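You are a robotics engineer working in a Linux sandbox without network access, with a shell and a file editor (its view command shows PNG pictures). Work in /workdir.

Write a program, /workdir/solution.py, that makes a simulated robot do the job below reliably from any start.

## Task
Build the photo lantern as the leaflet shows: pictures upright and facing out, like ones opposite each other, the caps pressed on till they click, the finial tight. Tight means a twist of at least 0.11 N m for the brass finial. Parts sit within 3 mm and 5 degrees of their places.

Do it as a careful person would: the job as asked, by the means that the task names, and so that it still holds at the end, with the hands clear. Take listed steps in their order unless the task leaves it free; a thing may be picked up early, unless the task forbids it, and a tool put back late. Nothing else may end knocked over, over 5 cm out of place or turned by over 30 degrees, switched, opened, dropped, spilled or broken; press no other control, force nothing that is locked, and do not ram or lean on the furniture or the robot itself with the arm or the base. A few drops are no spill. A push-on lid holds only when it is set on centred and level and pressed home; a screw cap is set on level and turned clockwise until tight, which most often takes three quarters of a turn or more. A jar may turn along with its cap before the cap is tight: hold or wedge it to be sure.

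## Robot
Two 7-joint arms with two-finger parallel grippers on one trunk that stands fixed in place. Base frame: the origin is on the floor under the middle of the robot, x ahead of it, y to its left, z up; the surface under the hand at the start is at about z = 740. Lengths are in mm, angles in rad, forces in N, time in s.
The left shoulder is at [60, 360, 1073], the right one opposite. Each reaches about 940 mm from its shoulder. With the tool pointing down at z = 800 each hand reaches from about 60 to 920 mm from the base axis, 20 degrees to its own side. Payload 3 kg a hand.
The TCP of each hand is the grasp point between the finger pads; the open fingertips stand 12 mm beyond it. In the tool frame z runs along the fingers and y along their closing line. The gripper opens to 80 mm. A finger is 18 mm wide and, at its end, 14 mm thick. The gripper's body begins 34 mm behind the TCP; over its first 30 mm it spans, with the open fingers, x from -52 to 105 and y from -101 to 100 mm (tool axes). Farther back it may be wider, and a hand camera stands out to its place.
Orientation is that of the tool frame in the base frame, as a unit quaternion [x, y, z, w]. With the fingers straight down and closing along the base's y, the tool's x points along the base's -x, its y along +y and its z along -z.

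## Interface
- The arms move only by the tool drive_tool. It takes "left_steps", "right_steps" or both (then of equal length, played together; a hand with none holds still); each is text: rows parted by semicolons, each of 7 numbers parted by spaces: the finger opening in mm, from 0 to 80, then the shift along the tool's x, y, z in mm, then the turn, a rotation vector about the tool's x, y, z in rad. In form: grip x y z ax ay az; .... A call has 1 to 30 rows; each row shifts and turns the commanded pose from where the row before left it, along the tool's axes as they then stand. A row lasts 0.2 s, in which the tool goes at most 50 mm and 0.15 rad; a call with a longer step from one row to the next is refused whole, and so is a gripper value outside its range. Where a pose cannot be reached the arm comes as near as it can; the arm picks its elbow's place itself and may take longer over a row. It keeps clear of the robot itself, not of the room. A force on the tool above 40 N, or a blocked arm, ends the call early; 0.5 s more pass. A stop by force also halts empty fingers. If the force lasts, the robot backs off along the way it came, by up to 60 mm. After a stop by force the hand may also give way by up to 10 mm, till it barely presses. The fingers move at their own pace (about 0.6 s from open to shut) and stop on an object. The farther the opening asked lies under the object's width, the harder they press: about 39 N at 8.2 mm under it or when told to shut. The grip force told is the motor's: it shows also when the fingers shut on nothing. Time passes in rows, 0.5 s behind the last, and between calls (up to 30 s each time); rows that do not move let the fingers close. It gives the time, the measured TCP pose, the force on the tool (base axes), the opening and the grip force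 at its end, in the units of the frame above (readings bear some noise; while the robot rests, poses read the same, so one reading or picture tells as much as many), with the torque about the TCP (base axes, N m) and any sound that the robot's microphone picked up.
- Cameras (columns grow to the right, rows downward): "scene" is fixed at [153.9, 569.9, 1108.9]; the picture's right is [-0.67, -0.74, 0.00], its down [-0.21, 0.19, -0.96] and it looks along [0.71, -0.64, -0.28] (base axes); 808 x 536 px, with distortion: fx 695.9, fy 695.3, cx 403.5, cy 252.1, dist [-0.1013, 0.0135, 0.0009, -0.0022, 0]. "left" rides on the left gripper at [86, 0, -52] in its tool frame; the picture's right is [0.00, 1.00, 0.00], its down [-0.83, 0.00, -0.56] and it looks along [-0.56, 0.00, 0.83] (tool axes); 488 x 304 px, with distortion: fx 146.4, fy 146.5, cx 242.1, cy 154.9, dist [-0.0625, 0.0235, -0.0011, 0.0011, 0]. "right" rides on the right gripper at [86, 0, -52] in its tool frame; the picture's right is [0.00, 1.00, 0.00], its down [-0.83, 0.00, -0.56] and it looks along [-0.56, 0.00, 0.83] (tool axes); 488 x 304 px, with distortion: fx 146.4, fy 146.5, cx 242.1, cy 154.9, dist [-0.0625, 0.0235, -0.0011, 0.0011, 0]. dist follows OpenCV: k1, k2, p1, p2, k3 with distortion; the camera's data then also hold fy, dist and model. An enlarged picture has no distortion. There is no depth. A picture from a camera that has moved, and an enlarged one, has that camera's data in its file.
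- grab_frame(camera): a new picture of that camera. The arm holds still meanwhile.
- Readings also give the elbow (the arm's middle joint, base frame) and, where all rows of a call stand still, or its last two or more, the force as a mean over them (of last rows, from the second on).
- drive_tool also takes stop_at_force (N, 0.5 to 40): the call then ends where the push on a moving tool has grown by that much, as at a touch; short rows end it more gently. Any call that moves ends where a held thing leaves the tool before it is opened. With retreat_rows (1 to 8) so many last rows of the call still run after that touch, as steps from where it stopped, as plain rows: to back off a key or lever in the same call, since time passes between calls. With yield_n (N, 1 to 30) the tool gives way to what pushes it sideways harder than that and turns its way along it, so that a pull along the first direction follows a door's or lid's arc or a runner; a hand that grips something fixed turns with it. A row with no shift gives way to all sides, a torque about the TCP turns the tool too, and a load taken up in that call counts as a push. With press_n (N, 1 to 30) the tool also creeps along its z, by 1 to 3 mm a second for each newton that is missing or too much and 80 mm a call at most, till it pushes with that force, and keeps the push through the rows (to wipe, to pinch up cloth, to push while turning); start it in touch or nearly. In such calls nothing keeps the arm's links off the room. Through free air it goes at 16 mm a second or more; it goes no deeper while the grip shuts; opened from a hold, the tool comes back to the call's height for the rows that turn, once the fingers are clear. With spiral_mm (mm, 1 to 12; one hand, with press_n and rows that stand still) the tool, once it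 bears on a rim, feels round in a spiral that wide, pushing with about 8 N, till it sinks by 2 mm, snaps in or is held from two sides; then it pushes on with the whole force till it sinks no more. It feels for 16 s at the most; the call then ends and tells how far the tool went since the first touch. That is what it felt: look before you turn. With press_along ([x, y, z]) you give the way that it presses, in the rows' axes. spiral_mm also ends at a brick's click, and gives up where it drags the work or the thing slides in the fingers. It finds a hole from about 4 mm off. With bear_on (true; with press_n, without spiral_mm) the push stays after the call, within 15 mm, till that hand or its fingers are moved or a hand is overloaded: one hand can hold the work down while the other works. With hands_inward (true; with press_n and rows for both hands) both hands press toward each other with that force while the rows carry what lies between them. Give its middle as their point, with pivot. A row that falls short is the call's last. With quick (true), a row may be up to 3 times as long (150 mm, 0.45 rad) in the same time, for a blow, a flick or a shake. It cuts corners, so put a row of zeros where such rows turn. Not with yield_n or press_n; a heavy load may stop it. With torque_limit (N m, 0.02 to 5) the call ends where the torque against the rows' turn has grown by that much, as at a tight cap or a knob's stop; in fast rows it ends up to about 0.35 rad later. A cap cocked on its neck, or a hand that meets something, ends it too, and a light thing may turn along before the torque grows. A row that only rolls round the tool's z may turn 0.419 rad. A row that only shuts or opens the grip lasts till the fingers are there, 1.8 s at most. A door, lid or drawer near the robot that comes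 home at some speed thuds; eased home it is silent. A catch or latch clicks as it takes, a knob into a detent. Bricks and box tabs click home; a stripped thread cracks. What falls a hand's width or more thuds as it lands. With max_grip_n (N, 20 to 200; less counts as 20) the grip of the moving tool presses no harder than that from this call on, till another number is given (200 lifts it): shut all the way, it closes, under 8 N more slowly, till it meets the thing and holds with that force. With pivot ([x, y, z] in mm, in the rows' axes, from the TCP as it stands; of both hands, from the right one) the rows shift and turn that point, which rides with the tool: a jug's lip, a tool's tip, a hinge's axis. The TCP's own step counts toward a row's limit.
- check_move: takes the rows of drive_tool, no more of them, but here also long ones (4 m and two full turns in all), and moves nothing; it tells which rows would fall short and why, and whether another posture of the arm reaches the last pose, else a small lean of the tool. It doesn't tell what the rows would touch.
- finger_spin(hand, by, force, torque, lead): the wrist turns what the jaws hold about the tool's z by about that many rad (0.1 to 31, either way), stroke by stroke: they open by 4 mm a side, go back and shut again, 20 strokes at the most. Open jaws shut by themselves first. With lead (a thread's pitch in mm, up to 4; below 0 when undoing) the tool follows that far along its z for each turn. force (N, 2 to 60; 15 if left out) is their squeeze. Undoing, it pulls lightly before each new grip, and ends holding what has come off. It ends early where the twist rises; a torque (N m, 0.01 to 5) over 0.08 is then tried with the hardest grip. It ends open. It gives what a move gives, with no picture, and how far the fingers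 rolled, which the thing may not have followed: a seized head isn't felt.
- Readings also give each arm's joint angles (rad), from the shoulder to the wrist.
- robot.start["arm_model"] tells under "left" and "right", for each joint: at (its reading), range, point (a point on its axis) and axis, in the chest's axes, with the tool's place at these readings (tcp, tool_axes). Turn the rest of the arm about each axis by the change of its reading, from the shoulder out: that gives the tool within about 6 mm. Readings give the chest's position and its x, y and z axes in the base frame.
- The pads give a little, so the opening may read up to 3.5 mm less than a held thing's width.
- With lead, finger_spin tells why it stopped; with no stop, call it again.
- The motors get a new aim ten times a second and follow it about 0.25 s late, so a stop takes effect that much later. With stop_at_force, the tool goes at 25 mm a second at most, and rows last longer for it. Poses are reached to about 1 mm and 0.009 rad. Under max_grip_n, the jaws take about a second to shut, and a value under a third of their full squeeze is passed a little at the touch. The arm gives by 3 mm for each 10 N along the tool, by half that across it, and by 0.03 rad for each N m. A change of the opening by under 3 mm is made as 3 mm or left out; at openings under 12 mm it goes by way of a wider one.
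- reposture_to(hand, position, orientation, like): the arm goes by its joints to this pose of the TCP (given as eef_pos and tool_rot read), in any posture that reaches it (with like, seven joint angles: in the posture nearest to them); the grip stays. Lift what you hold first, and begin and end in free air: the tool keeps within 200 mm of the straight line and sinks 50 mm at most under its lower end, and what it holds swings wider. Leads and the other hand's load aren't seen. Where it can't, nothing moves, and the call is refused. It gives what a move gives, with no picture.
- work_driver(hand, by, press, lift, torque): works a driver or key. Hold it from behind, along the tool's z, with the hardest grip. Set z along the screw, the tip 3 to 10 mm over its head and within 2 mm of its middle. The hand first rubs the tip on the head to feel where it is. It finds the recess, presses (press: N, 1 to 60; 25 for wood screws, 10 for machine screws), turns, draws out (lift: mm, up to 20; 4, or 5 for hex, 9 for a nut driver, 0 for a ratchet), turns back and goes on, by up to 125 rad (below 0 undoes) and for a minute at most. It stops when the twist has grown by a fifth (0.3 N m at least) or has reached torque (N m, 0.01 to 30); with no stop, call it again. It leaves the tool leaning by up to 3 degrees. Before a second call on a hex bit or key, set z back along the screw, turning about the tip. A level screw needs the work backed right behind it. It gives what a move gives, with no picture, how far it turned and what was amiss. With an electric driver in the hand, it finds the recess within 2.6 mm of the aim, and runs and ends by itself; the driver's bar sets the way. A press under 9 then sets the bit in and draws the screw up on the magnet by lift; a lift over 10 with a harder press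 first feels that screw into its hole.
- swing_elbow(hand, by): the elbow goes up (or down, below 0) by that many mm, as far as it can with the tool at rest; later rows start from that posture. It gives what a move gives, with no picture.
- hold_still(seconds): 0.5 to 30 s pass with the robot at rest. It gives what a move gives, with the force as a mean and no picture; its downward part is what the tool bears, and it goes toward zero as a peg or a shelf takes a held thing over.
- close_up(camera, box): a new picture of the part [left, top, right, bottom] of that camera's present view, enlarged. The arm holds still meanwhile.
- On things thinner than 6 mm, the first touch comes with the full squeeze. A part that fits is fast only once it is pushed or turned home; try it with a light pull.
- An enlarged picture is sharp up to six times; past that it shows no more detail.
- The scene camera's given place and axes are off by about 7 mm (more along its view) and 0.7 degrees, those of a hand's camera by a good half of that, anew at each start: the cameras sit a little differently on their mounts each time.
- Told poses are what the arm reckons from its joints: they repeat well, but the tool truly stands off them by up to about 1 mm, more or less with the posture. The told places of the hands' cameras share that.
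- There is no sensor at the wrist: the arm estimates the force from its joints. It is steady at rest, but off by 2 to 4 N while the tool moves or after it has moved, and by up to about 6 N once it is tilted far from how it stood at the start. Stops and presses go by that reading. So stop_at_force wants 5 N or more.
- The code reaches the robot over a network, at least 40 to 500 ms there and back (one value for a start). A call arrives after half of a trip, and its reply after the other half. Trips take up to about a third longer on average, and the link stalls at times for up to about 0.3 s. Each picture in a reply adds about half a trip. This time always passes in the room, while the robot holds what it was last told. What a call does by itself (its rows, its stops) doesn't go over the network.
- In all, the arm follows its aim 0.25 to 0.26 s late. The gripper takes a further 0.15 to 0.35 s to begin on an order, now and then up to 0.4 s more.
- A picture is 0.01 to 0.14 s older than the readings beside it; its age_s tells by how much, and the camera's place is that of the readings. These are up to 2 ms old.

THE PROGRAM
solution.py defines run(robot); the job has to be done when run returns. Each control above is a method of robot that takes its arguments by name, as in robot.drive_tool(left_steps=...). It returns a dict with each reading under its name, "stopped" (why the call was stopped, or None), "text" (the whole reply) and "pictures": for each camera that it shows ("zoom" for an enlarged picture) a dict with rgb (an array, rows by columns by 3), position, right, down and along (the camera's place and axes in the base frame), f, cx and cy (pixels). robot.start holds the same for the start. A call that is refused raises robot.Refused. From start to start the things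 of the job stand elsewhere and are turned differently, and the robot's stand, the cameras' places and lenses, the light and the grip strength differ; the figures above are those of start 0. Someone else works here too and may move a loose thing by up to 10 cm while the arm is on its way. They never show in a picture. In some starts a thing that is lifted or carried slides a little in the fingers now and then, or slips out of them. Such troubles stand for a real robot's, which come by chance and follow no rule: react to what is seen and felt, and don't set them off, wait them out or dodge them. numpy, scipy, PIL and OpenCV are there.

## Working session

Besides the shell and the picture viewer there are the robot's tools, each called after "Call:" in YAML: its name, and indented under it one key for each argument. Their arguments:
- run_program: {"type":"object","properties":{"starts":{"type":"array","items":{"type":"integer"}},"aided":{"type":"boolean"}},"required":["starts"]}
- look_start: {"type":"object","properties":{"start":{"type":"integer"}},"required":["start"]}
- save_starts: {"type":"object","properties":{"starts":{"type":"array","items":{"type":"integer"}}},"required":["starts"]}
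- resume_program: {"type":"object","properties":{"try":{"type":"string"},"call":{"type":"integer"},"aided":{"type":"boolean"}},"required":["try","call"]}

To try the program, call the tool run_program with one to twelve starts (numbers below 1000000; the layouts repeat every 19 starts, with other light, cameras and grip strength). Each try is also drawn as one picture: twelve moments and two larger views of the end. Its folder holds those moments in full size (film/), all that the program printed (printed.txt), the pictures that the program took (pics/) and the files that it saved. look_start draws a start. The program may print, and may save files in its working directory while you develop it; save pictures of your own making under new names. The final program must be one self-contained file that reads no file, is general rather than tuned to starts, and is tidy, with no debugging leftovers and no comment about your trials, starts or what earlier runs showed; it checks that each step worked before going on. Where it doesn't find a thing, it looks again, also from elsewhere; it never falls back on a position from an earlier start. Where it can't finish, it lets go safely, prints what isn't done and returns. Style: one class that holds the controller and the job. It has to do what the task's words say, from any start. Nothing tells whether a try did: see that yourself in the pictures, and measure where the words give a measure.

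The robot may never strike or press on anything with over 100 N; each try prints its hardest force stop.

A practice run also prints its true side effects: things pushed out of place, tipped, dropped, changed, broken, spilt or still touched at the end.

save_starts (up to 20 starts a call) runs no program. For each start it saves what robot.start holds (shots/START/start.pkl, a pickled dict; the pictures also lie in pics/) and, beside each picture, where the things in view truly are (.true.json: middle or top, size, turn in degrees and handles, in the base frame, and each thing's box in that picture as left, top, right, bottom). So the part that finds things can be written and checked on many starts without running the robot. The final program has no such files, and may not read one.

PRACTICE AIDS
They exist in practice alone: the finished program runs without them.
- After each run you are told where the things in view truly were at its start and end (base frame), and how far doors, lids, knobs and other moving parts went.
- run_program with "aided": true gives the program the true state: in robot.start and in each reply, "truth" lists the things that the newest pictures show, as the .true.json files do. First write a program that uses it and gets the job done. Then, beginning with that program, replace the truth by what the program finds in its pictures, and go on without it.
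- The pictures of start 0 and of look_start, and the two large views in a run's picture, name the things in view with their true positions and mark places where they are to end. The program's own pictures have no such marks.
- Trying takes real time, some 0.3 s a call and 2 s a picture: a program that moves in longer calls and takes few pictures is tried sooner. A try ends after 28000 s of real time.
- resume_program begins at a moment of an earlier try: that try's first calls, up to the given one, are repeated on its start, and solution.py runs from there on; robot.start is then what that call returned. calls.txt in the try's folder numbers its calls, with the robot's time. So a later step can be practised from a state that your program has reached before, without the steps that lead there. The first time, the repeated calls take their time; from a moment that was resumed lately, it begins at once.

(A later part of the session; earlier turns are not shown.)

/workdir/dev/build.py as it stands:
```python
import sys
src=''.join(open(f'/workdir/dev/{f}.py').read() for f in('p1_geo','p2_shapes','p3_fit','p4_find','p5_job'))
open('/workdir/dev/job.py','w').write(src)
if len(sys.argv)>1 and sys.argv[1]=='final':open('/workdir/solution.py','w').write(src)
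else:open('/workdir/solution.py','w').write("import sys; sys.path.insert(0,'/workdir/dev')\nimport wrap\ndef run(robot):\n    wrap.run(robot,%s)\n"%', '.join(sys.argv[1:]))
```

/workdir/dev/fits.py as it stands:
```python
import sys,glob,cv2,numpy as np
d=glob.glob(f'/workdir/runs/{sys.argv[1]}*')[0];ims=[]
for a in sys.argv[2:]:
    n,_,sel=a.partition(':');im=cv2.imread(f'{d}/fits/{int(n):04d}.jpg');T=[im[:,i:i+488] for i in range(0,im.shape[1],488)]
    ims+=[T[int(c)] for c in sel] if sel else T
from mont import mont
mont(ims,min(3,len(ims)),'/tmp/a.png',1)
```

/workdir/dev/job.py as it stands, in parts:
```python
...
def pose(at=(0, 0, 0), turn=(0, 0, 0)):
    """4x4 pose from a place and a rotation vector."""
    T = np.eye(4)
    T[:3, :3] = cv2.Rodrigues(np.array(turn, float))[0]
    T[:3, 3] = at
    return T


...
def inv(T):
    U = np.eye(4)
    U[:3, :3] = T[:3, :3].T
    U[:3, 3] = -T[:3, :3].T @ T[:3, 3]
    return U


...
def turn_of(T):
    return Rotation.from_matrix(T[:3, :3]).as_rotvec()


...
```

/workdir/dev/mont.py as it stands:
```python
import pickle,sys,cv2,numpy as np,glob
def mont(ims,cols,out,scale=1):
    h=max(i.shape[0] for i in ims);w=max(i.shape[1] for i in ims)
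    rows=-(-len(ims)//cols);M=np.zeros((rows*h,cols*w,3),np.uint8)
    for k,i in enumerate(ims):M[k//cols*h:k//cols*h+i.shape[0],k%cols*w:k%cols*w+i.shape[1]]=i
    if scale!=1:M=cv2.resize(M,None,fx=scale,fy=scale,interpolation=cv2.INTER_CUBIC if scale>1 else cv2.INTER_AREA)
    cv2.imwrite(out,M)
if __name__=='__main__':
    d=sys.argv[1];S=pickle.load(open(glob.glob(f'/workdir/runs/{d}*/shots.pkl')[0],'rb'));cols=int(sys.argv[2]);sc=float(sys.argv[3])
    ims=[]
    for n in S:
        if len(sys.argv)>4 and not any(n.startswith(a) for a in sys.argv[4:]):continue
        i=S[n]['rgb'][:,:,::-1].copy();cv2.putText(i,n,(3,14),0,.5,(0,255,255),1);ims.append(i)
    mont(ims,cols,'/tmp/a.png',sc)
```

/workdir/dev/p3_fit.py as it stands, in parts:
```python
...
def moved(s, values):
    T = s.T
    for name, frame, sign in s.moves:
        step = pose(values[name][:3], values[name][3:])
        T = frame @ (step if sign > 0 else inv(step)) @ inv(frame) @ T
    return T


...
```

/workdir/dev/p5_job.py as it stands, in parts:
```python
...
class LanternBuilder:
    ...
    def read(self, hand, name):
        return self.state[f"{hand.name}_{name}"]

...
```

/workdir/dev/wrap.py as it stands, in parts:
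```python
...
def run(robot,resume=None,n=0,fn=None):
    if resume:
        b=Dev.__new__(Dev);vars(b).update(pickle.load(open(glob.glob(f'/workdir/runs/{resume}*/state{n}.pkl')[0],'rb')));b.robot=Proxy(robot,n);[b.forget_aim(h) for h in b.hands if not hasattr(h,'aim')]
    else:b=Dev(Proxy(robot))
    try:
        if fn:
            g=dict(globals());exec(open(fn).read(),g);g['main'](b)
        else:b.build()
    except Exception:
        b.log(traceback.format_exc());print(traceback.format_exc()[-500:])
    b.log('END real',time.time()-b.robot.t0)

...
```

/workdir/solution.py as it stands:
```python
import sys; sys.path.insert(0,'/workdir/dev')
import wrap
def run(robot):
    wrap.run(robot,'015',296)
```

```bash
cd /workdir/runs/016_start0 && grep -E "^(====|PLAN)|lowered|fit|  line" log.txt | cut -c1-215 | tail -32
```

```text
  lowered 0.76 (0.15107864749306277, 0.0006499522806723359)
  fit63 locate<confirm 1.00 l1.00/18 thing=[-0.03  0.   -0.62 -0.06 -0.59 -3.81]
==== dog call 328 real 72
PLAN dog left cost 7.3 from [833.73 199.09 747.99] seat [-45.   0.  24.] tilt 15 spot [ 0.   18.   86.44] yaw -90>-94 stretch 702 623 lean -2 (0.2s)
  fit64 locate<follow 0.97 l0.97/89 thing=[  6.06   1.02  -0.01   0.   -59.95   9.79]
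  fit65 locate<follow 0.84 l0.84/89 l0.85/91 thing=[-0.05  0.44  0.36  0.   -6.57  0.66]
  fit66 locate<follow 0.89 l0.87/89 l0.98/105 l0.82/91 thing=[ 0.05  0.16  0.3  -0.   -3.38  0.11]
  fit67 watch_load<line_up 0.93 l0.90/69 l0.89/46 l0.97/78 s0.96/256 s0.91/58 l0.66/35 l1.00/32 l1.00/23 s0.74/19 s1.00/43 base=[-0.12  0.14 -0.12 -0.19 -0.11  0.09] load=[ 0.12 -0.2   0.02 -3.04 -0.01 -2.45] scene=
  fit68 watch_load<line_up 0.97 l0.91/65 l1.00/48 l0.99/86 s0.97/253 s0.99/91 l1.00/13 l1.00/34 l1.00/26 s0.87/62 s1.00/44 base=[ 0.1  -0.02 -0.08 -0.27  0.07  0.63] load=[-0.06 -0.06 -0.06 -1.06  0.08  0.13] scene=
  line 0.10 1.7
  line 0.14 0.5
  lowered 0.92 (0.1413859400690846, 0.0004566446595726121)
  fit69 locate<confirm 1.00 l1.00/18 thing=[ 0.18  0.   -0.33  0.04  3.59 -1.07]
==== hills call 358 real 123
PLAN hills left cost 6.0 from [748.57 198.12 748.01] seat [ 0. 45. 24.] tilt -10 spot [  0.   -18.    85.89] yaw -89>-184 stretch 631 624 lean 1 (1.0s)
  fit70 locate<follow 0.90 l0.90/79 thing=[  1.51  -0.12  -0.07   0.   -17.3    9.76]
  fit71 locate<follow 0.90 l0.85/79 l0.98/56 thing=[ 0.13 -0.02  0.04 -0.   -3.71 -5.26]
  fit72 locate<follow 0.97 l0.94/79 l0.98/65 l1.00/66 thing=[ 0.2   0.7   0.07  0.   -2.58 -1.23]
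  fit73 watch_load<line_up 0.98 l0.92/53 l0.94/48 l0.94/63 s1.00/234 s1.00/55 l1.00/25 l1.00/75 l1.00/43 s0.90/42 s1.00/30 base=[ 0.02  0.05 -0.16  0.71 -0.5   0.86] load=[ 0.54 -0.18 -0.65 -3.75  0.32 -2.31] scene=
  fit74 watch_load<line_up 0.96 l0.94/54 l1.00/53 l1.00/64 s0.99/227 s0.95/85 l1.00/26 l1.00/72 l1.00/47 s0.88/72 s0.73/30 base=[-0.05  0.33  0.48  0.28 -0.19  0.65] load=[ 0.02 -0.03 -0.29 -2.63  1.92  1.96] scene=
  line 0.53 4.4
  fit75 watch_load<line_up 0.95 l0.98/54 l0.98/53 l0.98/64 s0.98/226 s0.98/86 l1.00/26 l1.00/72 l1.00/47 s0.86/69 s0.47/30 base=[ 0.59 -0.03  0.59  0.35 -0.51  0.58] load=[ 0.21 -0.04 -0.52 -0.54  0.54  0.47] scene=
  line 0.41 1.8
  fit76 watch_load<line_up 0.86 l0.89/55 l1.00/53 l1.00/64 s1.00/226 s0.94/88 l0.58/26 l0.73/71 l0.57/47 s0.65/66 s0.48/29 base=[ 0.52  0.85  0.33  0.01 -0.15 -8.2 ] load=[-0.13  0.09 -0.28  2.48 -2.7  -2.61] scene=
  line 1.25 11.8
  fit77 watch_load<line_up 0.80 l0.84/55 l0.81/54 l0.84/64 s1.00/224 s0.92/87 l0.58/26 l0.75/71 l0.57/47 s0.51/68 s0.00/26 base=[ 1.61  1.93  0.03  0.57 -0.37  6.3 ] load=[ 0.44  0.2  -0.29  2.1   2.41 -4.2 ] scene=
  line 0.72 3.2
  line 1.46 7.7
  lowered 87.67 (1.4610528722023395, 0.007700271805967448)
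  fit78 watch_load<line_up 0.77 l0.96/53 l0.98/48 l0.98/64 s0.75/230 s0.93/58 l0.76/17 l0.83/65 l0.75/32 s0.22/51 s0.00/18 base=[ 5.05  6.06  0.91  0.44 -0.19 -1.64] load=[-0.41 -0.11  0.77 -0.52  0.69  3.34] scene=
  fit79 watch_load<line_up 0.28 l1.00/54 l1.00/55 l1.00/64 s0.02/208 s0.01/87 l0.17/35 l0.00/20 l0.21/47 s0.10/108 s0.12/93 base=[ 3.01  0.73 -0.04 -0.03  0.08 12.47] load=[-0.19 -0.12  0.15 -0.48 -1.55  1.7 ] scene
  fit80 watch_load<line_up 0.54 l0.93/46 l0.90/61 l0.90/71 s0.72/196 s0.79/78 l0.29/35 l0.00/13 l0.13/46 s0.11/109 s0.11/93 base=[ 2.4  -0.54  0.09  0.    0.05 16.1 ] load=[6.65 0.   7.02 0.26 0.03 5.2 ] scene=[-0.4
```

```bash
cd /workdir/dev && python3 fits.py 016 74:124 76:124 78:124
```

```text
(no output)
```

View /tmp/a.png

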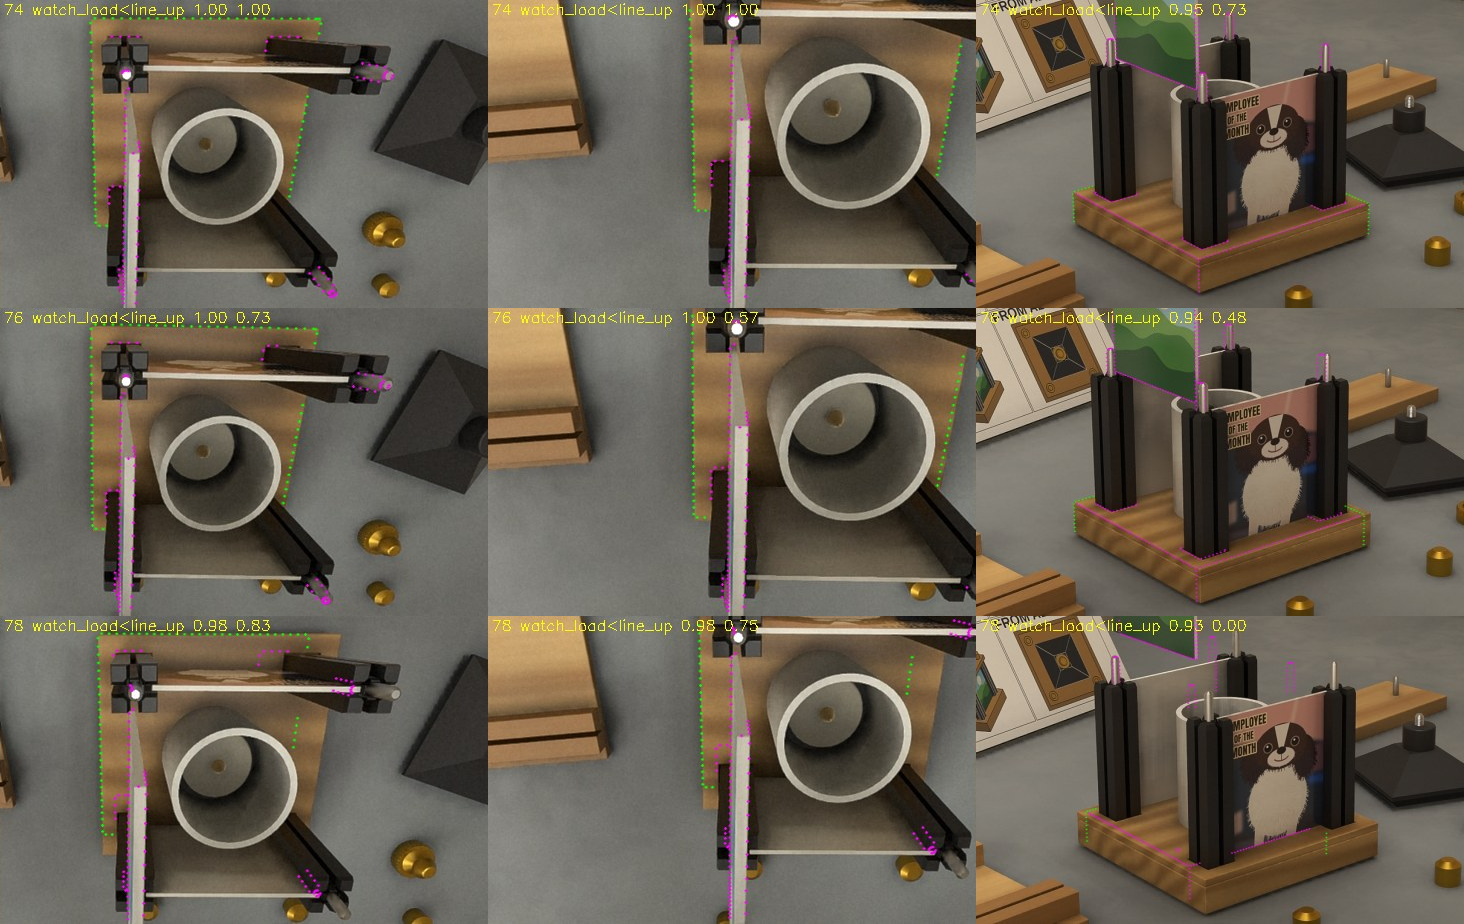

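```bash
cd /workdir/dev && python3 - <<'E'
s=open('p3_fit.py').read()
s=s.replace('''@ inv(frame) @ T
    return T''','''@ inv(frame) @ T
    return pose(T[:3, 3], turn_of(T))''')
open('p3_fit.py','w').write(s)
s=open('wrap.py').read()
s=s.replace("if not hasattr(h,'aim')]","if not hasattr(h,'aim')];[setattr(t,'T',pose(t.T[:3,3],turn_of(t.T))) for t in b.things]")
open('wrap.py','w').write(s)
E
python3 build.py "'016',358"
```

```text
(no output)
```

Call:
resume_program:
  try: "016_start0"
  call: 358

```text
start 0: the program ran to its end; ended at 350 s after 1 calls; force stops 0; side effects: none; picture: runs/017_start0/film.png
truly, at the start (base frame, mm): lantern base middle [760.0, 23.0, 804.0], turned -94.0 degrees; battery tea light middle [678.0, 147.0, 760.0], turned -170.0 degrees; diffuser tube middle [638.0, 288.0, 775.0], turned -160.0 degrees; top frame middle [718.0, -317.0, 752.0], turned -74.0 degrees; lantern roof middle [755.0, -146.0, 766.0], turned -112.0 degrees; corner post middle [868.0, -92.0, 798.0], turned -87.0 degrees; dog picture pane middle [747.0, 311.0, 791.0], turned -89.0 degrees; corner post middle [871.0, -148.0, 798.0], turned -87.0 degrees; hills picture pane middle [749.0, 199.0, 791.0], turned -89.0 degrees; corner post middle [873.0, -204.0, 798.0], turned -87.0 degrees; dog picture pane middle [839.0, 200.0, 791.0], turned -89.0 degrees; corner post middle [876.0, -260.0, 798.0], turned -87.0 degrees; hills picture pane middle [837.0, 312.0, 791.0], turned -89.0 degrees; push cap middle [650.0, 65.0, 747.0], turned 170.0 degrees; push cap middle [603.0, 85.0, 747.0], turned 170.0 degrees; push cap middle [641.0, -40.0, 747.0], turned 147.0 degrees
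truly, at the end (base frame, mm): lantern base middle [760.0, 22.0, 804.0], turned -94.0 degrees; battery tea light middle [760.0, 23.0, 784.0], turned 110.0 degrees; diffuser tube middle [759.0, 23.0, 799.0], turned 151.0 degrees; top frame middle [718.0, -317.0, 752.0], turned -74.0 degrees; lantern roof middle [755.0, -146.0, 766.0], turned -112.0 degrees; corner post middle [808.0, 64.0, 805.0], turned -94.0 degrees; dog picture pane middle [802.0, 177.0, 767.0], turned -89.0 degrees; corner post middle [801.0, -25.0, 805.0], turned -4.0 degrees; hills picture pane middle [749.0, 199.0, 791.0], turned -89.0 degrees; corner post middle [718.0, 70.0, 805.0], turned -94.0 degrees; dog picture pane middle [842.0, 200.0, 791.0], turned -89.0 degrees; corner post middle [711.0, -19.0, 805.0], turned -4.0 degrees; hills picture pane middle [837.0, 312.0, 791.0], turned -89.0 degrees; push cap middle [650.0, 65.0, 747.0], turned 170.0 degrees; push cap middle [603.0, 85.0, 747.0], turned 170.0 degrees; push cap middle [641.0, -40.0, 747.0], turned 147.0 degrees
rkdir/dev/wrap.py", line 62, in install
    return super().install(kind)
           ~~~~~~~~~~~~~~~^^^^^^
  File "/workdir/dev/job.py", line 1242, in install
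    self.take(plan)
    ~~~~~~~~~^^^^^^
  File "/workdir/dev/job.py", line 1113, in take
    self.travel(hand, pose(-80 * thing.T[:3, 0]) @ goal)
    ~~~~~~~~~~~^^^^^^^^^^^^^^^^^^^^^^^^^^^^^^^^^^^^^^^^^
  File "/workdir/dev/job.py", line 757, in travel
    raise Setback("the arm does not get there")
RuntimeError: the arm does not get there
```

```bash
cd /workdir/runs && paste <(sed -n '297,330p' 016_start0/calls.txt) <(sed -n '297,330p' 017_start0/calls.txt) | grep drive
```

```text
297 278.7 s drive_tool	297 279.5 s drive_tool
298 282.3 s drive_tool	298 283.1 s drive_tool
300 283.8 s drive_tool	300 284.6 s drive_tool
302 285.3 s drive_tool	302 286.1 s drive_tool
304 287.0 s drive_tool	304 287.8 s drive_tool
305 288.4 s drive_tool	305 289.2 s drive_tool
306 290.2 s drive_tool	306 291.0 s drive_tool
307 296.8 s drive_tool	307 297.6 s drive_tool
308 301.1 s drive_tool	308 302.9 s drive_tool
314 303.9 s drive_tool	314 305.7 s drive_tool
315 304.7 s drive_tool	315 306.5 s drive_tool
321 306.5 s drive_tool	321 308.3 s drive_tool
322 308.4 s drive_tool	322 309.9 s drive_tool
323 310.6 s drive_tool	323 311.1 s drive_tool
324 312.8 s drive_tool	324 312.2 s drive_tool
325 314.6 s drive_tool	325 313.8 s drive_tool
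326 315.7 s drive_tool	326 314.9 s drive_tool
327 317.1 s drive_tool	327 316.3 s drive_tool
329 319.7 s drive_tool	329 318.9 s drive_tool
```

Call:
resume_program:
  try: "016_start0"
  call: 357

```text
start 0: the program ran to its end; ended at 349 s after 1 calls; force stops 0; side effects: none; picture: runs/018_start0/film.png
truly, at the start (base frame, mm): lantern base middle [760.0, 23.0, 804.0], turned -94.0 degrees; battery tea light middle [678.0, 147.0, 760.0], turned -170.0 degrees; diffuser tube middle [638.0, 288.0, 775.0], turned -160.0 degrees; top frame middle [718.0, -317.0, 752.0], turned -74.0 degrees; lantern roof middle [755.0, -146.0, 766.0], turned -112.0 degrees; corner post middle [868.0, -92.0, 798.0], turned -87.0 degrees; dog picture pane middle [747.0, 311.0, 791.0], turned -89.0 degrees; corner post middle [871.0, -148.0, 798.0], turned -87.0 degrees; hills picture pane middle [749.0, 199.0, 791.0], turned -89.0 degrees; corner post middle [873.0, -204.0, 798.0], turned -87.0 degrees; dog picture pane middle [839.0, 200.0, 791.0], turned -89.0 degrees; corner post middle [876.0, -260.0, 798.0], turned -87.0 degrees; hills picture pane middle [837.0, 312.0, 791.0], turned -89.0 degrees; push cap middle [650.0, 65.0, 747.0], turned 170.0 degrees; push cap middle [603.0, 85.0, 747.0], turned 170.0 degrees; push cap middle [641.0, -40.0, 747.0], turned 147.0 degrees
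truly, at the end (base frame, mm): lantern base middle [760.0, 22.0, 804.0], turned -94.0 degrees; battery tea light middle [760.0, 23.0, 784.0], turned 110.0 degrees; diffuser tube middle [759.0, 23.0, 799.0], turned 151.0 degrees; top frame middle [718.0, -317.0, 752.0], turned -74.0 degrees; lantern roof middle [755.0, -146.0, 766.0], turned -112.0 degrees; corner post middle [808.0, 64.0, 805.0], turned -94.0 degrees; dog picture pane middle [802.0, 177.0, 767.0], turned -89.0 degrees; corner post middle [801.0, -25.0, 805.0], turned -4.0 degrees; hills picture pane middle [749.0, 199.0, 791.0], turned -89.0 degrees; corner post middle [718.0, 70.0, 805.0], turned -94.0 degrees; dog picture pane middle [842.0, 200.0, 791.0], turned -89.0 degrees; corner post middle [711.0, -19.0, 805.0], turned -4.0 degrees; hills picture pane middle [837.0, 312.0, 791.0], turned -89.0 degrees; push cap middle [650.0, 65.0, 747.0], turned 170.0 degrees; push cap middle [603.0, 85.0, 747.0], turned 170.0 degrees; push cap middle [641.0, -40.0, 747.0], turned 147.0 degrees
rkdir/dev/wrap.py", line 62, in install
    return super().install(kind)
           ~~~~~~~~~~~~~~~^^^^^^
  File "/workdir/dev/job.py", line 1242, in install
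    self.take(plan)
    ~~~~~~~~~^^^^^^
  File "/workdir/dev/job.py", line 1113, in take
    self.travel(hand, pose(-80 * thing.T[:3, 0]) @ goal)
    ~~~~~~~~~~~^^^^^^^^^^^^^^^^^^^^^^^^^^^^^^^^^^^^^^^^^
  File "/workdir/dev/job.py", line 757, in travel
    raise Setback("the arm does not get there")
RuntimeError: the arm does not get there
```

```bash
cd /workdir/dev && python3 build.py
```

```text
(no output)
```

Call:
run_program:
  starts: [0,1,2]

```text
start 0: the program ran to its end; ended at 720 s after 557 calls; force stops 0; side effects: none; picture: runs/019_start0/film.png
truly, at the start (base frame, mm): lantern base middle [760.0, 23.0, 804.0], turned -94.0 degrees; battery tea light middle [678.0, 147.0, 760.0], turned -170.0 degrees; diffuser tube middle [638.0, 288.0, 775.0], turned -160.0 degrees; top frame middle [718.0, -317.0, 752.0], turned -74.0 degrees; lantern roof middle [755.0, -146.0, 766.0], turned -112.0 degrees; corner post middle [868.0, -92.0, 798.0], turned -87.0 degrees; dog picture pane middle [747.0, 311.0, 791.0], turned -89.0 degrees; corner post middle [871.0, -148.0, 798.0], turned -87.0 degrees; hills picture pane middle [749.0, 199.0, 791.0], turned -89.0 degrees; corner post middle [873.0, -204.0, 798.0], turned -87.0 degrees; dog picture pane middle [839.0, 200.0, 791.0], turned -89.0 degrees; corner post middle [876.0, -260.0, 798.0], turned -87.0 degrees; hills picture pane middle [837.0, 312.0, 791.0], turned -89.0 degrees; push cap middle [650.0, 65.0, 747.0], turned 170.0 degrees; push cap middle [603.0, 85.0, 747.0], turned 170.0 degrees; push cap middle [641.0, -40.0, 747.0], turned 147.0 degrees
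truly, at the end (base frame, mm): lantern base middle [760.0, 23.0, 804.0], turned -94.0 degrees; battery tea light middle [760.0, 23.0, 784.0], turned 112.0 degrees; diffuser tube middle [760.0, 22.0, 799.0], turned 151.0 degrees; top frame middle [760.0, 22.0, 855.0], turned -95.0 degrees; lantern roof middle [760.0, 22.0, 878.0], turned -96.0 degrees; corner post middle [808.0, 64.0, 805.0], turned -96.0 degrees; dog picture pane middle [805.0, 19.0, 807.0], turned 86.0 degrees; corner post middle [802.0, -26.0, 805.0], turned -3.0 degrees; hills picture pane middle [763.0, 68.0, 807.0], turned 176.0 degrees; corner post middle [711.0, -19.0, 805.0], turned -5.0 degrees; dog picture pane middle [715.0, 26.0, 807.0], turned -94.0 degrees; corner post middle [718.0, 71.0, 805.0], turned -92.0 degrees; hills picture pane middle [758.0, -23.0, 807.0], turned -5.0 degrees; push cap middle [808.0, 64.0, 868.0], turned -154.0 degrees; push cap middle [718.0, 71.0, 867.0], turned -179.0 degrees; push cap middle [801.0, -26.0, 867.0], turned 64.0 degrees
light [0.4 2.5 1.5] 0.98
tube [ 0.5 -0.4  0.4] 0.96
post [-0.3 -0.2 -1. ] 0.84
post [ 0.5  0.4 -0.6] 0.93
post [ 0.2 -0.7 -0.8] 0.88
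post [-0.3 -0.2 -1. ] 0.91
dog [-0.2 -0.  -0.2] 1.0
dog [-0.1 -0.2  2.7] 1.0
hills [-0.1 -0.2  0.5] 1.0
hills [-0.2  0.  -0.5] 1.0
frame [-0.1  0.1 -0.6] 0.83
cap [ 0.5 -0.3  0.7] 0.86
cap [ 0.6 -0.1 -1.1] 0.87
cap [-0.1  0.1 -0.2] 0.75
cap [-0.1 -0.5 -0.1] 0.7
roof [-0.6 -0.2 -0.3] 1.0
finial [ 0.4 -0.3  3.1] 0.88

start 1: the program ran to its end; ended at 82 s after 72 calls; force stops 0; side effects: none; picture: runs/019_start1/film.png
truly, at the start (base frame, mm): lantern base middle [719.0, 31.0, 804.0], turned -91.0 degrees; battery tea light middle [605.0, 171.0, 760.0], turned -166.0 degrees; diffuser tube middle [651.0, 264.0, 775.0], turned -147.0 degrees; top frame middle [745.0, -329.0, 752.0], turned -99.0 degrees; lantern roof middle [724.0, -103.0, 766.0], turned -96.0 degrees; corner post middle [857.0, -4.0, 798.0], turned -80.0 degrees; dog picture pane middle [751.0, 344.0, 791.0], turned -88.0 degrees; corner post middle [866.0, -60.0, 798.0], turned -80.0 degrees; hills picture pane middle [755.0, 232.0, 791.0], turned -88.0 degrees; corner post middle [875.0, -115.0, 798.0], turned -80.0 degrees; dog picture pane middle [845.0, 236.0, 791.0], turned -88.0 degrees; corner post middle [884.0, -170.0, 798.0], turned -80.0 degrees; hills picture pane middle [841.0, 347.0, 791.0], turned -88.0 degrees; push cap middle [597.0, 77.0, 747.0], turned -161.0 degrees; push cap middle [597.0, 117.0, 747.0], turned 177.0 degrees; push cap middle [596.0, -10.0, 747.0], turned -177.0 degrees
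truly, at the end (base frame, mm): lantern base middle [719.0, 31.0, 804.0], turned -91.0 degrees; battery tea light middle [675.0, 166.0, 760.0], turned -159.0 degrees; diffuser tube middle [651.0, 264.0, 775.0], turned -147.0 degrees; top frame middle [745.0, -329.0, 752.0], turned -99.0 degrees; lantern roof middle [724.0, -103.0, 766.0], turned -96.0 degrees; corner post middle [857.0, -4.0, 798.0], turned -80.0 degrees; dog picture pane middle [751.0, 344.0, 791.0], turned -88.0 degrees; corner post middle [866.0, -60.0, 798.0], turned -80.0 degrees; hills picture pane middle [755.0, 232.0, 791.0], turned -88.0 degrees; corner post middle [875.0, -115.0, 798.0], turned -80.0 degrees; dog picture pane middle [845.0, 236.0, 791.0], turned -88.0 degrees; corner post middle [884.0, -170.0, 798.0], turned -80.0 degrees; hills picture pane middle [841.0, 347.0, 791.0], turned -88.0 degrees; push cap middle [597.0, 77.0, 747.0], turned -161.0 degrees; push cap middle [597.0, 117.0, 747.0], turned 177.0 degrees; push cap middle [596.0, -10.0, 747.0], turned -177.0 degrees
ld
    self.install(kind)
    ~~~~~~~~~~~~^^^^^^
  File "/workdir/dev/wrap.py", line 62, in install
    return super().install(kind)
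           ~~~~~~~~~~~~~~~^^^^^^
  File "/workdir/dev/job.py", line 1242, in install
    self.take(plan)
    ~~~~~~~~~^^^^^^
  File "/workdir/dev/job.py", line 1120, in take
    goal = self.follow(plan, views, 3)
  File "/workdir/dev/job.py", line 1103, in follow
    raise Setback(f"the {thing.kind} is not where it was")
RuntimeError: the light is not where it was

start 2: the program ran to its end; ended at 517 s after 453 calls; force stops 0; side effects: ln cap1 is still touched; picture: runs/019_start2/film.png
truly, at the start (base frame, mm): lantern base middle [714.0, 31.0, 804.0], turned -75.0 degrees; battery tea light middle [615.0, 150.0, 760.0], turned 175.0 degrees; diffuser tube middle [674.0, 252.0, 775.0], turned -149.0 degrees; top frame middle [698.0, -275.0, 752.0], turned -100.0 degrees; lantern roof middle [733.0, -156.0, 766.0], turned -90.0 degrees; corner post middle [834.0, -147.0, 798.0], turned -94.0 degrees; dog picture pane middle [764.0, 304.0, 791.0], turned -84.0 degrees; corner post middle [830.0, -203.0, 798.0], turned -94.0 degrees; hills picture pane middle [775.0, 193.0, 791.0], turned -84.0 degrees; corner post middle [826.0, -259.0, 798.0], turned -94.0 degrees; dog picture pane middle [864.0, 201.0, 791.0], turned -84.0 degrees; corner post middle [822.0, -315.0, 798.0], turned -94.0 degrees; hills picture pane middle [854.0, 313.0, 791.0], turned -84.0 degrees; push cap middle [678.0, 174.0, 747.0], turned -173.0 degrees; push cap middle [676.0, 141.0, 747.0], turned -164.0 degrees; push cap middle [672.0, -73.0, 747.0], turned -175.0 degrees
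truly, at the end (base frame, mm): lantern base middle [714.0, 31.0, 804.0], turned -75.0 degrees; battery tea light middle [714.0, 32.0, 784.0], turned 175.0 degrees; diffuser tube middle [715.0, 31.0, 799.0], turned 165.0 degrees; top frame middle [714.0, 31.0, 855.0], turned -75.0 degrees; lantern roof middle [733.0, -156.0, 766.0], turned -90.0 degrees; corner post middle [659.0, 63.0, 805.0], turned 13.0 degrees; dog picture pane middle [758.0, 43.0, 807.0], turned 104.0 degrees; corner post middle [769.0, -2.0, 805.0], turned -166.0 degrees; hills picture pane middle [703.0, 75.0, 807.0], turned -165.0 degrees; corner post middle [682.0, -24.0, 805.0], turned -76.0 degrees; dog picture pane middle [671.0, 20.0, 807.0], turned -75.0 degrees; corner post middle [746.0, 86.0, 805.0], turned 13.0 degrees; hills picture pane middle [726.0, -13.0, 807.0], turned 15.0 degrees; push cap middle [678.0, 174.0, 747.0], turned -173.0 degrees; push cap middle [746.0, 86.0, 900.0], turned -179.0 degrees; push cap middle [769.0, -1.0, 867.0], turned 127.0 degrees
light [0.5 2.4 0.1] 0.57
tube [ 0.3 -0.4  0.4] 1.0
post [ 0.2 -0.8  0.2] 0.89
post [-0.3 -0.3 -0.7] 0.69
post [-0.2  0.4 -0.9] 0.88
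post [ 0.1  0.7 -0.5] 0.87
dog [-0.   0.  -1.1] 1.0
dog [ 0.   0.  -1.2] 1.0
hills [-0.2 -0.  -2.2] 1.0
hills [ 0.   0.  -3.5] 1.0
frame [-0.2  0.3 -1. ] 0.73
cap [ 0.5 -0.3 -0.3] 0.76
dev/wrap.py", line 62, in install
    return super().install(kind)
           ~~~~~~~~~~~~~~~^^^^^^
  File "/workdir/dev/job.py", line 1244, in install
    self.line_up(plan)
    ~~~~~~~~~~~~^^^^^^
  File "/workdir/dev/job.py", line 1194, in line_up
    self.watch_load(plan, 7)
    ~~~~~~~~~~~~~~~^^^^^^^^^
  File "/workdir/dev/job.py", line 1169, in watch_load
    raise Setback(f"the {thing.kind} is not in the fingers as it should be")
RuntimeError: the cap is not in the fingers as it should be
```

```bash
cd /workdir/runs/019_start0 && awk '/==== frame/{c++} c>=1' log.txt | grep -E "^(====|PLAN)|lowered|TEXT|install|press_n|'by'|END|lower<" | cut -c1-330; ls -la --time-style=full-iso ../019_start*/log.txt; grep END ../019_start*/log.txt
```

```text
==== frame call 369 real 441
PLAN frame right cost 4.1 from [ 717.76 -316.07  748.08] seat [  0.   0. 112.] tilt 0 spot [45.5  0.   6.5] yaw 106>86 stretch 538 671 lean -0 (0.1s)
#392 t431.4 r lower<lower n14 {'stop_at_force': 7} p[713.6,26.1,857.5] F[1.1,0.6,1.7] Mz0.04 w24.1/39.1 q1.20,-0.79  
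  lowered -0.17 (0.05230060501022778, 0.0005352627357829391)
==== cap call 395 real 477
PLAN cap left cost 6.2 from [648.63  65.03 740.06] seat [ 45.  45. 120.] tilt 10 spot [ 0.    0.   15.89] yaw -45>-4 stretch 552 683 lean 0 (12.4s)
#418 t473.3 l lower<lower n9 {'stop_at_force': 7} p[807.6,64.0,875.4] F[-1.5,2.2,3.3] Mz0.03 w14.0/39.5 q1.05,-0.05  
  lowered 0.61 (0.11190384416978799, 0.0010747449843664077)
#419 t475.9 l  n10 {'press_n': 28} p[808.3,63.7,872.7] F[-7.5,3.1,29.1] Mz-0.07 w14.0/39.3 q1.04,-0.05  
    TEXT 
==== cap call 422 real 546
PLAN cap right cost 6.4 from [639.95 -39.09 740.09] seat [ 45. -45. 120.] tilt 15 spot [ 0.    0.   16.44] yaw 75>-4 stretch 556 681 lean 0 (8.5s)
#445 t514.8 r lower<lower n9 {'stop_at_force': 7} p[800.5,-25.4,876.0] F[-0.2,0.9,5.2] Mz0.11 w13.4/39.2 q1.12,0.57  
  lowered 0.39 (0.032244585290412686, 0.0005091685586675113)
#446 t517.4 r  n10 {'press_n': 28} p[801.4,-25.3,873.0] F[-7.6,-4.5,28.4] Mz0.2 w13.7/39.0 q1.13,0.57  {'heard': 'snap'}
    TEXT heard: snap
==== cap call 449 real 615
PLAN cap left cost 5.4 from [601.91  84.65 740.09] seat [-45.  45. 120.] tilt 5 spot [ 0.    0.   15.24] yaw -60>-49 stretch 518 614 lean 0 (3.6s)
#472 t550.0 l lower<lower n9 {'stop_at_force': 7} p[718.6,70.6,881.6] F[-1.2,-0.3,-0.6] Mz0.26 w14.0/39.4 q1.49,-0.94 stopped in row 6 (left hand): the force on the tool changed by as much as was asked; the c 
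  lowered 6.59 (0.3174434425686855, 0.0035862033360536997)
#473 t552.5 l  n10 {'press_n': 28} p[718.3,70.7,874.7] F[-10.9,1.7,28.2] Mz0.29 w14.0/38.7 q1.49,-0.95  {'heard': 'snap'}
    TEXT heard: snap
==== cap call 476 real 662
PLAN cap right cost 5.6 from [ 624.41 -126.22  740.04] seat [-45. -45. 120.] tilt 5 spot [ 0.    0.   15.24] yaw 60>41 stretch 522 630 lean 0 (0.9s)
#499 t583.0 r lower<lower n9 {'stop_at_force': 7} p[712.2,-17.9,875.9] F[-3.0,-1.3,4.3] Mz0.01 w13.7/38.9 q1.47,-0.30  
  lowered 1.13 (0.0328312870302643, 0.0007595872833904614)
#500 t585.6 r  n10 {'press_n': 28} p[712.8,-17.6,872.1] F[-11.8,-4.5,27.4] Mz0.09 w13.7/38.8 q1.47,-0.30  {'heard': 'snap'}
    TEXT heard: snap
==== roof call 503 real 720
PLAN roof right cost 3.5 from [ 754.49 -144.48  739.95] seat [  0.   0. 113.] tilt 10 spot [ 0.    0.   44.89] yaw 53>71 stretch 618 685 lean -0 (0.1s)
#525 t611.0 r lower<lower n8 {'stop_at_force': 7} p[759.0,22.8,896.8] F[0.5,-1.5,2.5] Mz0.16 w20.7/38.9 q1.10,-0.80  
  lowered 0.27 (0.04144178165912327, 0.0007966310941999363)
==== finial call 528 real 749
PLAN finial left cost 6.0 from [ 673.21 -115.32  740.06] seat [  0.    0.  158.2] tilt 0 spot [ 0.   0.  13.5] yaw -90>-79 stretch 697 690 lean 0 (0.1s)
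#551 t641.9 l lower<lower n9 {'stop_at_force': 7} p[758.9,21.6,916.4] F[1.1,0.7,-0.9] Mz-0.02 w23.8/38.4 q1.00,-1.23 stopped in row 9 (left hand): the force on the tool changed by as much as was asked; the c 
  lowered 5.93 (0.39228163697430657, 0.001901721252051645)
#552 t705.6 l  n1 {'by': 25,'force': 15,'torque': 0.17,'lead': 1.0} p[759.8,22.3,913.7] F[-0.6,-0.8,-1.3] Mz0.05 w38.1/0.1 q1.00,-3.53  {'fingers rolled': 17.977, 'strokes': 7}
    TEXT fingers rolled: 17.977 | strokes: 7
END real 960.7298896312714
-rw-r--r-- 1 agent agent 64161 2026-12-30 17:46:55.713205574 +0000 ../019_start0/log.txt
-rw-r--r-- 1 agent agent  6416 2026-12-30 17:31:55.538280260 +0000 ../019_start1/log.txt
-rw-r--r-- 1 agent agent 49793 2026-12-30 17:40:58.725320537 +0000 ../019_start2/log.txt
../019_start0/log.txt:END real 960.7298896312714
../019_start1/log.txt:END real 60.57462811470032
../019_start2/log.txt:END real 603.7454805374146
```

View /workdir/runs/019_start0/film.png

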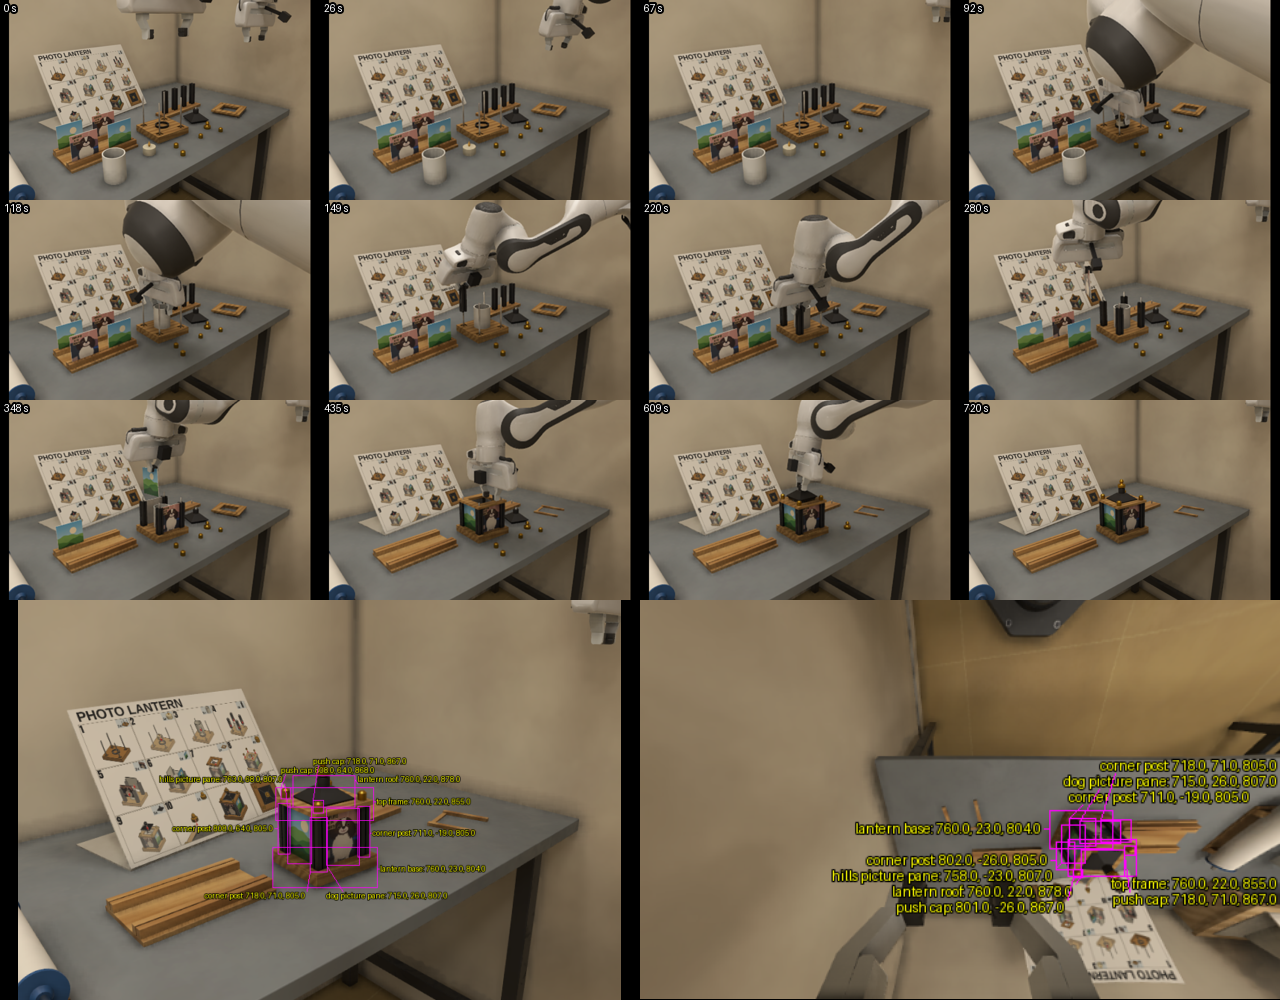

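```bash
cd /workdir && cat > solution.py <<'E'
def run(robot):
    def show(r): print(r['stopped'],r['t'],r['left_eef_pos'],r['left_width'],r['left_wrist_force'],r['left_ft_torque'],r['left_joint angles'][6],'|'.join(l for l in r['text'].split('\n') if not l.startswith(('right','chest','left','t:'))),[k for k in r if not k.startswith(('right','chest','left'))])
    show(robot.start)
    for i in range(3):
        r=robot.finger_spin(hand='left',by=25,force=15,torque=0.17,lead=1.0);show(r)
        robot.close_up(camera='left',box=[170,150,320,245]);robot.close_up(camera='scene',box=[340,180,475,270])
E
```

```text
(no output)
```

Call:
resume_program:
  try: "019_start0"
  call: 552

```text
start 0: the program ran to its end; ended at 818 s after 9 calls; force stops 0; side effects: none; picture: runs/020_start0/film.png
truly, at the start (base frame, mm): lantern base middle [760.0, 23.0, 804.0], turned -94.0 degrees; battery tea light middle [678.0, 147.0, 760.0], turned -170.0 degrees; diffuser tube middle [638.0, 288.0, 775.0], turned -160.0 degrees; top frame middle [718.0, -317.0, 752.0], turned -74.0 degrees; lantern roof middle [755.0, -146.0, 766.0], turned -112.0 degrees; corner post middle [868.0, -92.0, 798.0], turned -87.0 degrees; dog picture pane middle [747.0, 311.0, 791.0], turned -89.0 degrees; corner post middle [871.0, -148.0, 798.0], turned -87.0 degrees; hills picture pane middle [749.0, 199.0, 791.0], turned -89.0 degrees; corner post middle [873.0, -204.0, 798.0], turned -87.0 degrees; dog picture pane middle [839.0, 200.0, 791.0], turned -89.0 degrees; corner post middle [876.0, -260.0, 798.0], turned -87.0 degrees; hills picture pane middle [837.0, 312.0, 791.0], turned -89.0 degrees; push cap middle [650.0, 65.0, 747.0], turned 170.0 degrees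; push cap middle [603.0, 85.0, 747.0], turned 170.0 degrees; push cap middle [641.0, -40.0, 747.0], turned 147.0 degrees
truly, at the end (base frame, mm): lantern base middle [760.0, 23.0, 804.0], turned -94.0 degrees; battery tea light middle [760.0, 23.0, 784.0], turned 112.0 degrees; diffuser tube middle [760.0, 22.0, 799.0], turned 151.0 degrees; top frame middle [760.0, 23.0, 855.0], turned -95.0 degrees; lantern roof middle [760.0, 22.0, 878.0], turned -94.0 degrees; corner post middle [808.0, 64.0, 805.0], turned -96.0 degrees; dog picture pane middle [805.0, 19.0, 807.0], turned 86.0 degrees; corner post middle [802.0, -26.0, 805.0], turned -3.0 degrees; hills picture pane middle [763.0, 68.0, 807.0], turned 176.0 degrees; corner post middle [711.0, -19.0, 805.0], turned -5.0 degrees; dog picture pane middle [715.0, 26.0, 807.0], turned -94.0 degrees; corner post middle [718.0, 71.0, 805.0], turned -93.0 degrees; hills picture pane middle [758.0, -23.0, 807.0], turned -5.0 degrees; push cap middle [808.0, 64.0, 868.0], turned -154.0 degrees; push cap middle [718.0, 71.0, 867.0], turned -179.0 degrees; push cap middle [801.0, -26.0, 867.0], turned 64.0 degrees
None 705.6 [759.7, 22.4, 913.7] 38.1 [-0.6, -0.8, -1.3] [0.05, 0.05, 0.05] -3.527 fingers rolled: 17.977|strokes: 7 ['stopped', 'text', 't', 'fingers rolled', 'strokes', 'pictures', 'arm_model']
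None 768.2 [759.7, 22.6, 911.3] 38.1 [0.1, 0.1, -1.0] [-0.04, -0.03, -0.1] -3.37 fingers rolled: 15.533|strokes: 6 ['stopped', 'text', 't', 'fingers rolled', 'strokes', 'pictures']
the twist at the wrist rose to the torque asked for 804.2 [759.3, 22.7, 911.3] 38.4 [-1.7, -0.6, -1.3] [-0.16, -0.05, -0.12] -0.272 fingers rolled: 3.648|strokes: 4|stopped: the twist at the wrist rose to the torque asked for ['stopped', 'text', 't', 'fingers rolled', 'strokes', 'pictures']
the twist at the wrist rose to the torque asked for 817.9 [759.3, 22.9, 911.3] 38.1 [-0.9, -0.4, -0.2] [-0.26, 0.02, -0.01] -0.689 fingers rolled: 0.192|strokes: 2|stopped: the twist at the wrist rose to the torque asked for ['stopped', 'text', 't', 'fingers rolled', 'strokes', 'pictures']
```

```bash
cd /workdir && cat > solution.py <<'E'
import numpy as np
def run(robot):
    def show(r): print(r['t'],r['left_eef_pos'],r['left_width'],r['left_grip_force'],r['left_ft_torque'],r['left_joint angles'][6],'|'.join(l for l in r['text'].split('\n') if not l.startswith(('right','chest','left','t:'))))
    for i in range(2):
        r=robot.finger_spin(hand='left',by=25,force=15,torque=0.17,lead=1.0);show(r)
    robot.close_up(camera='scene',box=[320,180,500,390])
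    show(robot.drive_tool(left_steps='0 0 0 0 0 0 0;0 0 0 0 0 0 0'))
    for i in range(8):
        show(robot.drive_tool(left_steps='0 0 0 0 0 0 0.01;0 0 0 0 0 0 0;0 0 0 0 0 0 0'))
    robot.close_up(camera='scene',box=[320,180,500,390])
    show(robot.drive_tool(left_steps='38 0 0 0 0 0 0;38 0 0 0 0 0 0'))
    for t in (.25,.4):
        r=robot.finger_spin(hand='left',by=0.5,force=15,torque=t,lead=1.0);show(r)
        robot.close_up(camera='scene',box=[320,180,500,390])
E
```

```text
(no output)
```

Call:
resume_program:
  try: "019_start0"
  call: 552

```text
start 0: the program ran to its end; ended at 830 s after 18 calls; force stops 0; side effects: none; picture: runs/021_start0/film.png
truly, at the start (base frame, mm): lantern base middle [760.0, 23.0, 804.0], turned -94.0 degrees; battery tea light middle [678.0, 147.0, 760.0], turned -170.0 degrees; diffuser tube middle [638.0, 288.0, 775.0], turned -160.0 degrees; top frame middle [718.0, -317.0, 752.0], turned -74.0 degrees; lantern roof middle [755.0, -146.0, 766.0], turned -112.0 degrees; corner post middle [868.0, -92.0, 798.0], turned -87.0 degrees; dog picture pane middle [747.0, 311.0, 791.0], turned -89.0 degrees; corner post middle [871.0, -148.0, 798.0], turned -87.0 degrees; hills picture pane middle [749.0, 199.0, 791.0], turned -89.0 degrees; corner post middle [873.0, -204.0, 798.0], turned -87.0 degrees; dog picture pane middle [839.0, 200.0, 791.0], turned -89.0 degrees; corner post middle [876.0, -260.0, 798.0], turned -87.0 degrees; hills picture pane middle [837.0, 312.0, 791.0], turned -89.0 degrees; push cap middle [650.0, 65.0, 747.0], turned 170.0 degrees; push cap middle [603.0, 85.0, 747.0], turned 170.0 degrees; push cap middle [641.0, -40.0, 747.0], turned 147.0 degrees
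truly, at the end (base frame, mm): lantern base middle [760.0, 23.0, 804.0], turned -94.0 degrees; top frame middle [760.0, 23.0, 855.0], turned -95.0 degrees; lantern roof middle [760.0, 23.0, 878.0], turned -97.0 degrees; corner post middle [809.0, 64.0, 805.0], turned -96.0 degrees; corner post middle [802.0, -26.0, 805.0], turned -3.0 degrees; hills picture pane middle [763.0, 68.0, 807.0], turned 176.0 degrees; corner post middle [711.0, -19.0, 805.0], turned -5.0 degrees; dog picture pane middle [715.0, 26.0, 807.0], turned -94.0 degrees; corner post middle [718.0, 71.0, 805.0], turned -93.0 degrees; hills picture pane middle [758.0, -23.0, 807.0], turned -5.0 degrees; push cap middle [808.0, 64.0, 868.0], turned -154.0 degrees; push cap middle [718.0, 71.0, 867.0], turned -179.0 degrees; push cap middle [802.0, -26.0, 867.0], turned 64.0 degrees; push cap middle [712.0, -19.0, 867.0], turned -168.0 degrees; brass finial middle [760.0, 23.0, 910.0], turned -148.0 degrees; peg board middle [872.0, -176.0, 754.0], turned -87.0 degrees
768.2 [759.7, 22.6, 911.3] 38.1 0.0 [-0.04, -0.03, -0.1] -3.37 fingers rolled: 15.533|strokes: 6
803.9 [759.6, 22.6, 911.3] 38.4 0.1 [-0.23, 0.01, 0.0] -0.286 fingers rolled: 3.77|strokes: 4|stopped: the twist at the wrist rose to the torque asked for
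805.5 [759.7, 22.6, 911.3] 24.1 38.9 [-0.23, 0.01, 0.01] -0.286 
806.6 [759.7, 22.6, 911.3] 24.1 39.7 [-0.23, 0.01, 0.08] -0.295 
807.9 [759.7, 22.6, 911.3] 24.1 38.3 [-0.13, -0.09, 0.1] -0.304 
809.0 [759.6, 22.6, 911.3] 24.1 39.0 [-0.27, -0.08, 0.02] -0.318 
810.2 [759.6, 22.6, 911.3] 24.1 39.2 [-0.33, -0.02, -0.04] -0.326 
811.4 [759.6, 22.6, 911.3] 24.1 39.0 [-0.29, -0.11, -0.11] -0.333 
812.6 [759.6, 22.6, 911.4] 24.1 39.0 [-0.18, -0.18, -0.05] -0.342 
813.7 [759.7, 22.6, 911.4] 24.1 39.5 [-0.17, -0.08, 0.06] -0.351 
814.9 [759.7, 22.6, 911.4] 24.1 38.9 [-0.09, -0.01, 0.13] -0.363 
816.2 [759.7, 22.6, 911.3] 38.1 0.1 [-0.09, 0.0, -0.06] -0.363 
823.5 [759.7, 22.6, 911.4] 38.4 0.1 [-0.46, 0.15, -0.15] -0.86 fingers rolled: 0.506|strokes: 1
829.8 [759.7, 23.0, 911.2] 38.4 0.0 [-0.28, 0.19, 0.19] -1.353 fingers rolled: 0.506|strokes: 1
```

```bash
cd /workdir && cat > solution.py <<'E'
import numpy as np
def run(robot):
    def show(r):
        T=robot.close_up(camera='left',box=[200,170,284,222]).get('truth') or robot.grab_frame(camera='left').get('truth')
        tr=[(t['name'][-6:],{k:v for k,v in t.items() if k.startswith('turn')}) for t in T if any(w in t['name'] for w in('finial','roof','base'))]
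        print(r['t'],r['left_eef_pos'][2],r['left_width'],r['left_ft_torque'][2],r['left_joint angles'][6],'|'.join(l[:40] for l in r['text'].split('\n') if not l.startswith(('right','chest','left','t:','truth'))),' '.join(f'{a} {list(b.values())}' for a,b in tr))
    show(robot.start)
    for i in range(3):
        r=robot.finger_spin(hand='left',by=25,force=15,torque=0.17,lead=1.0);show(r)
    for f,t in ((15,.25),(39,.25),(39,.4),(39,.8)):
        r=robot.finger_spin(hand='left',by=3,force=f,torque=t,lead=1.0);show(r)
E
```

```text
(no output)
```

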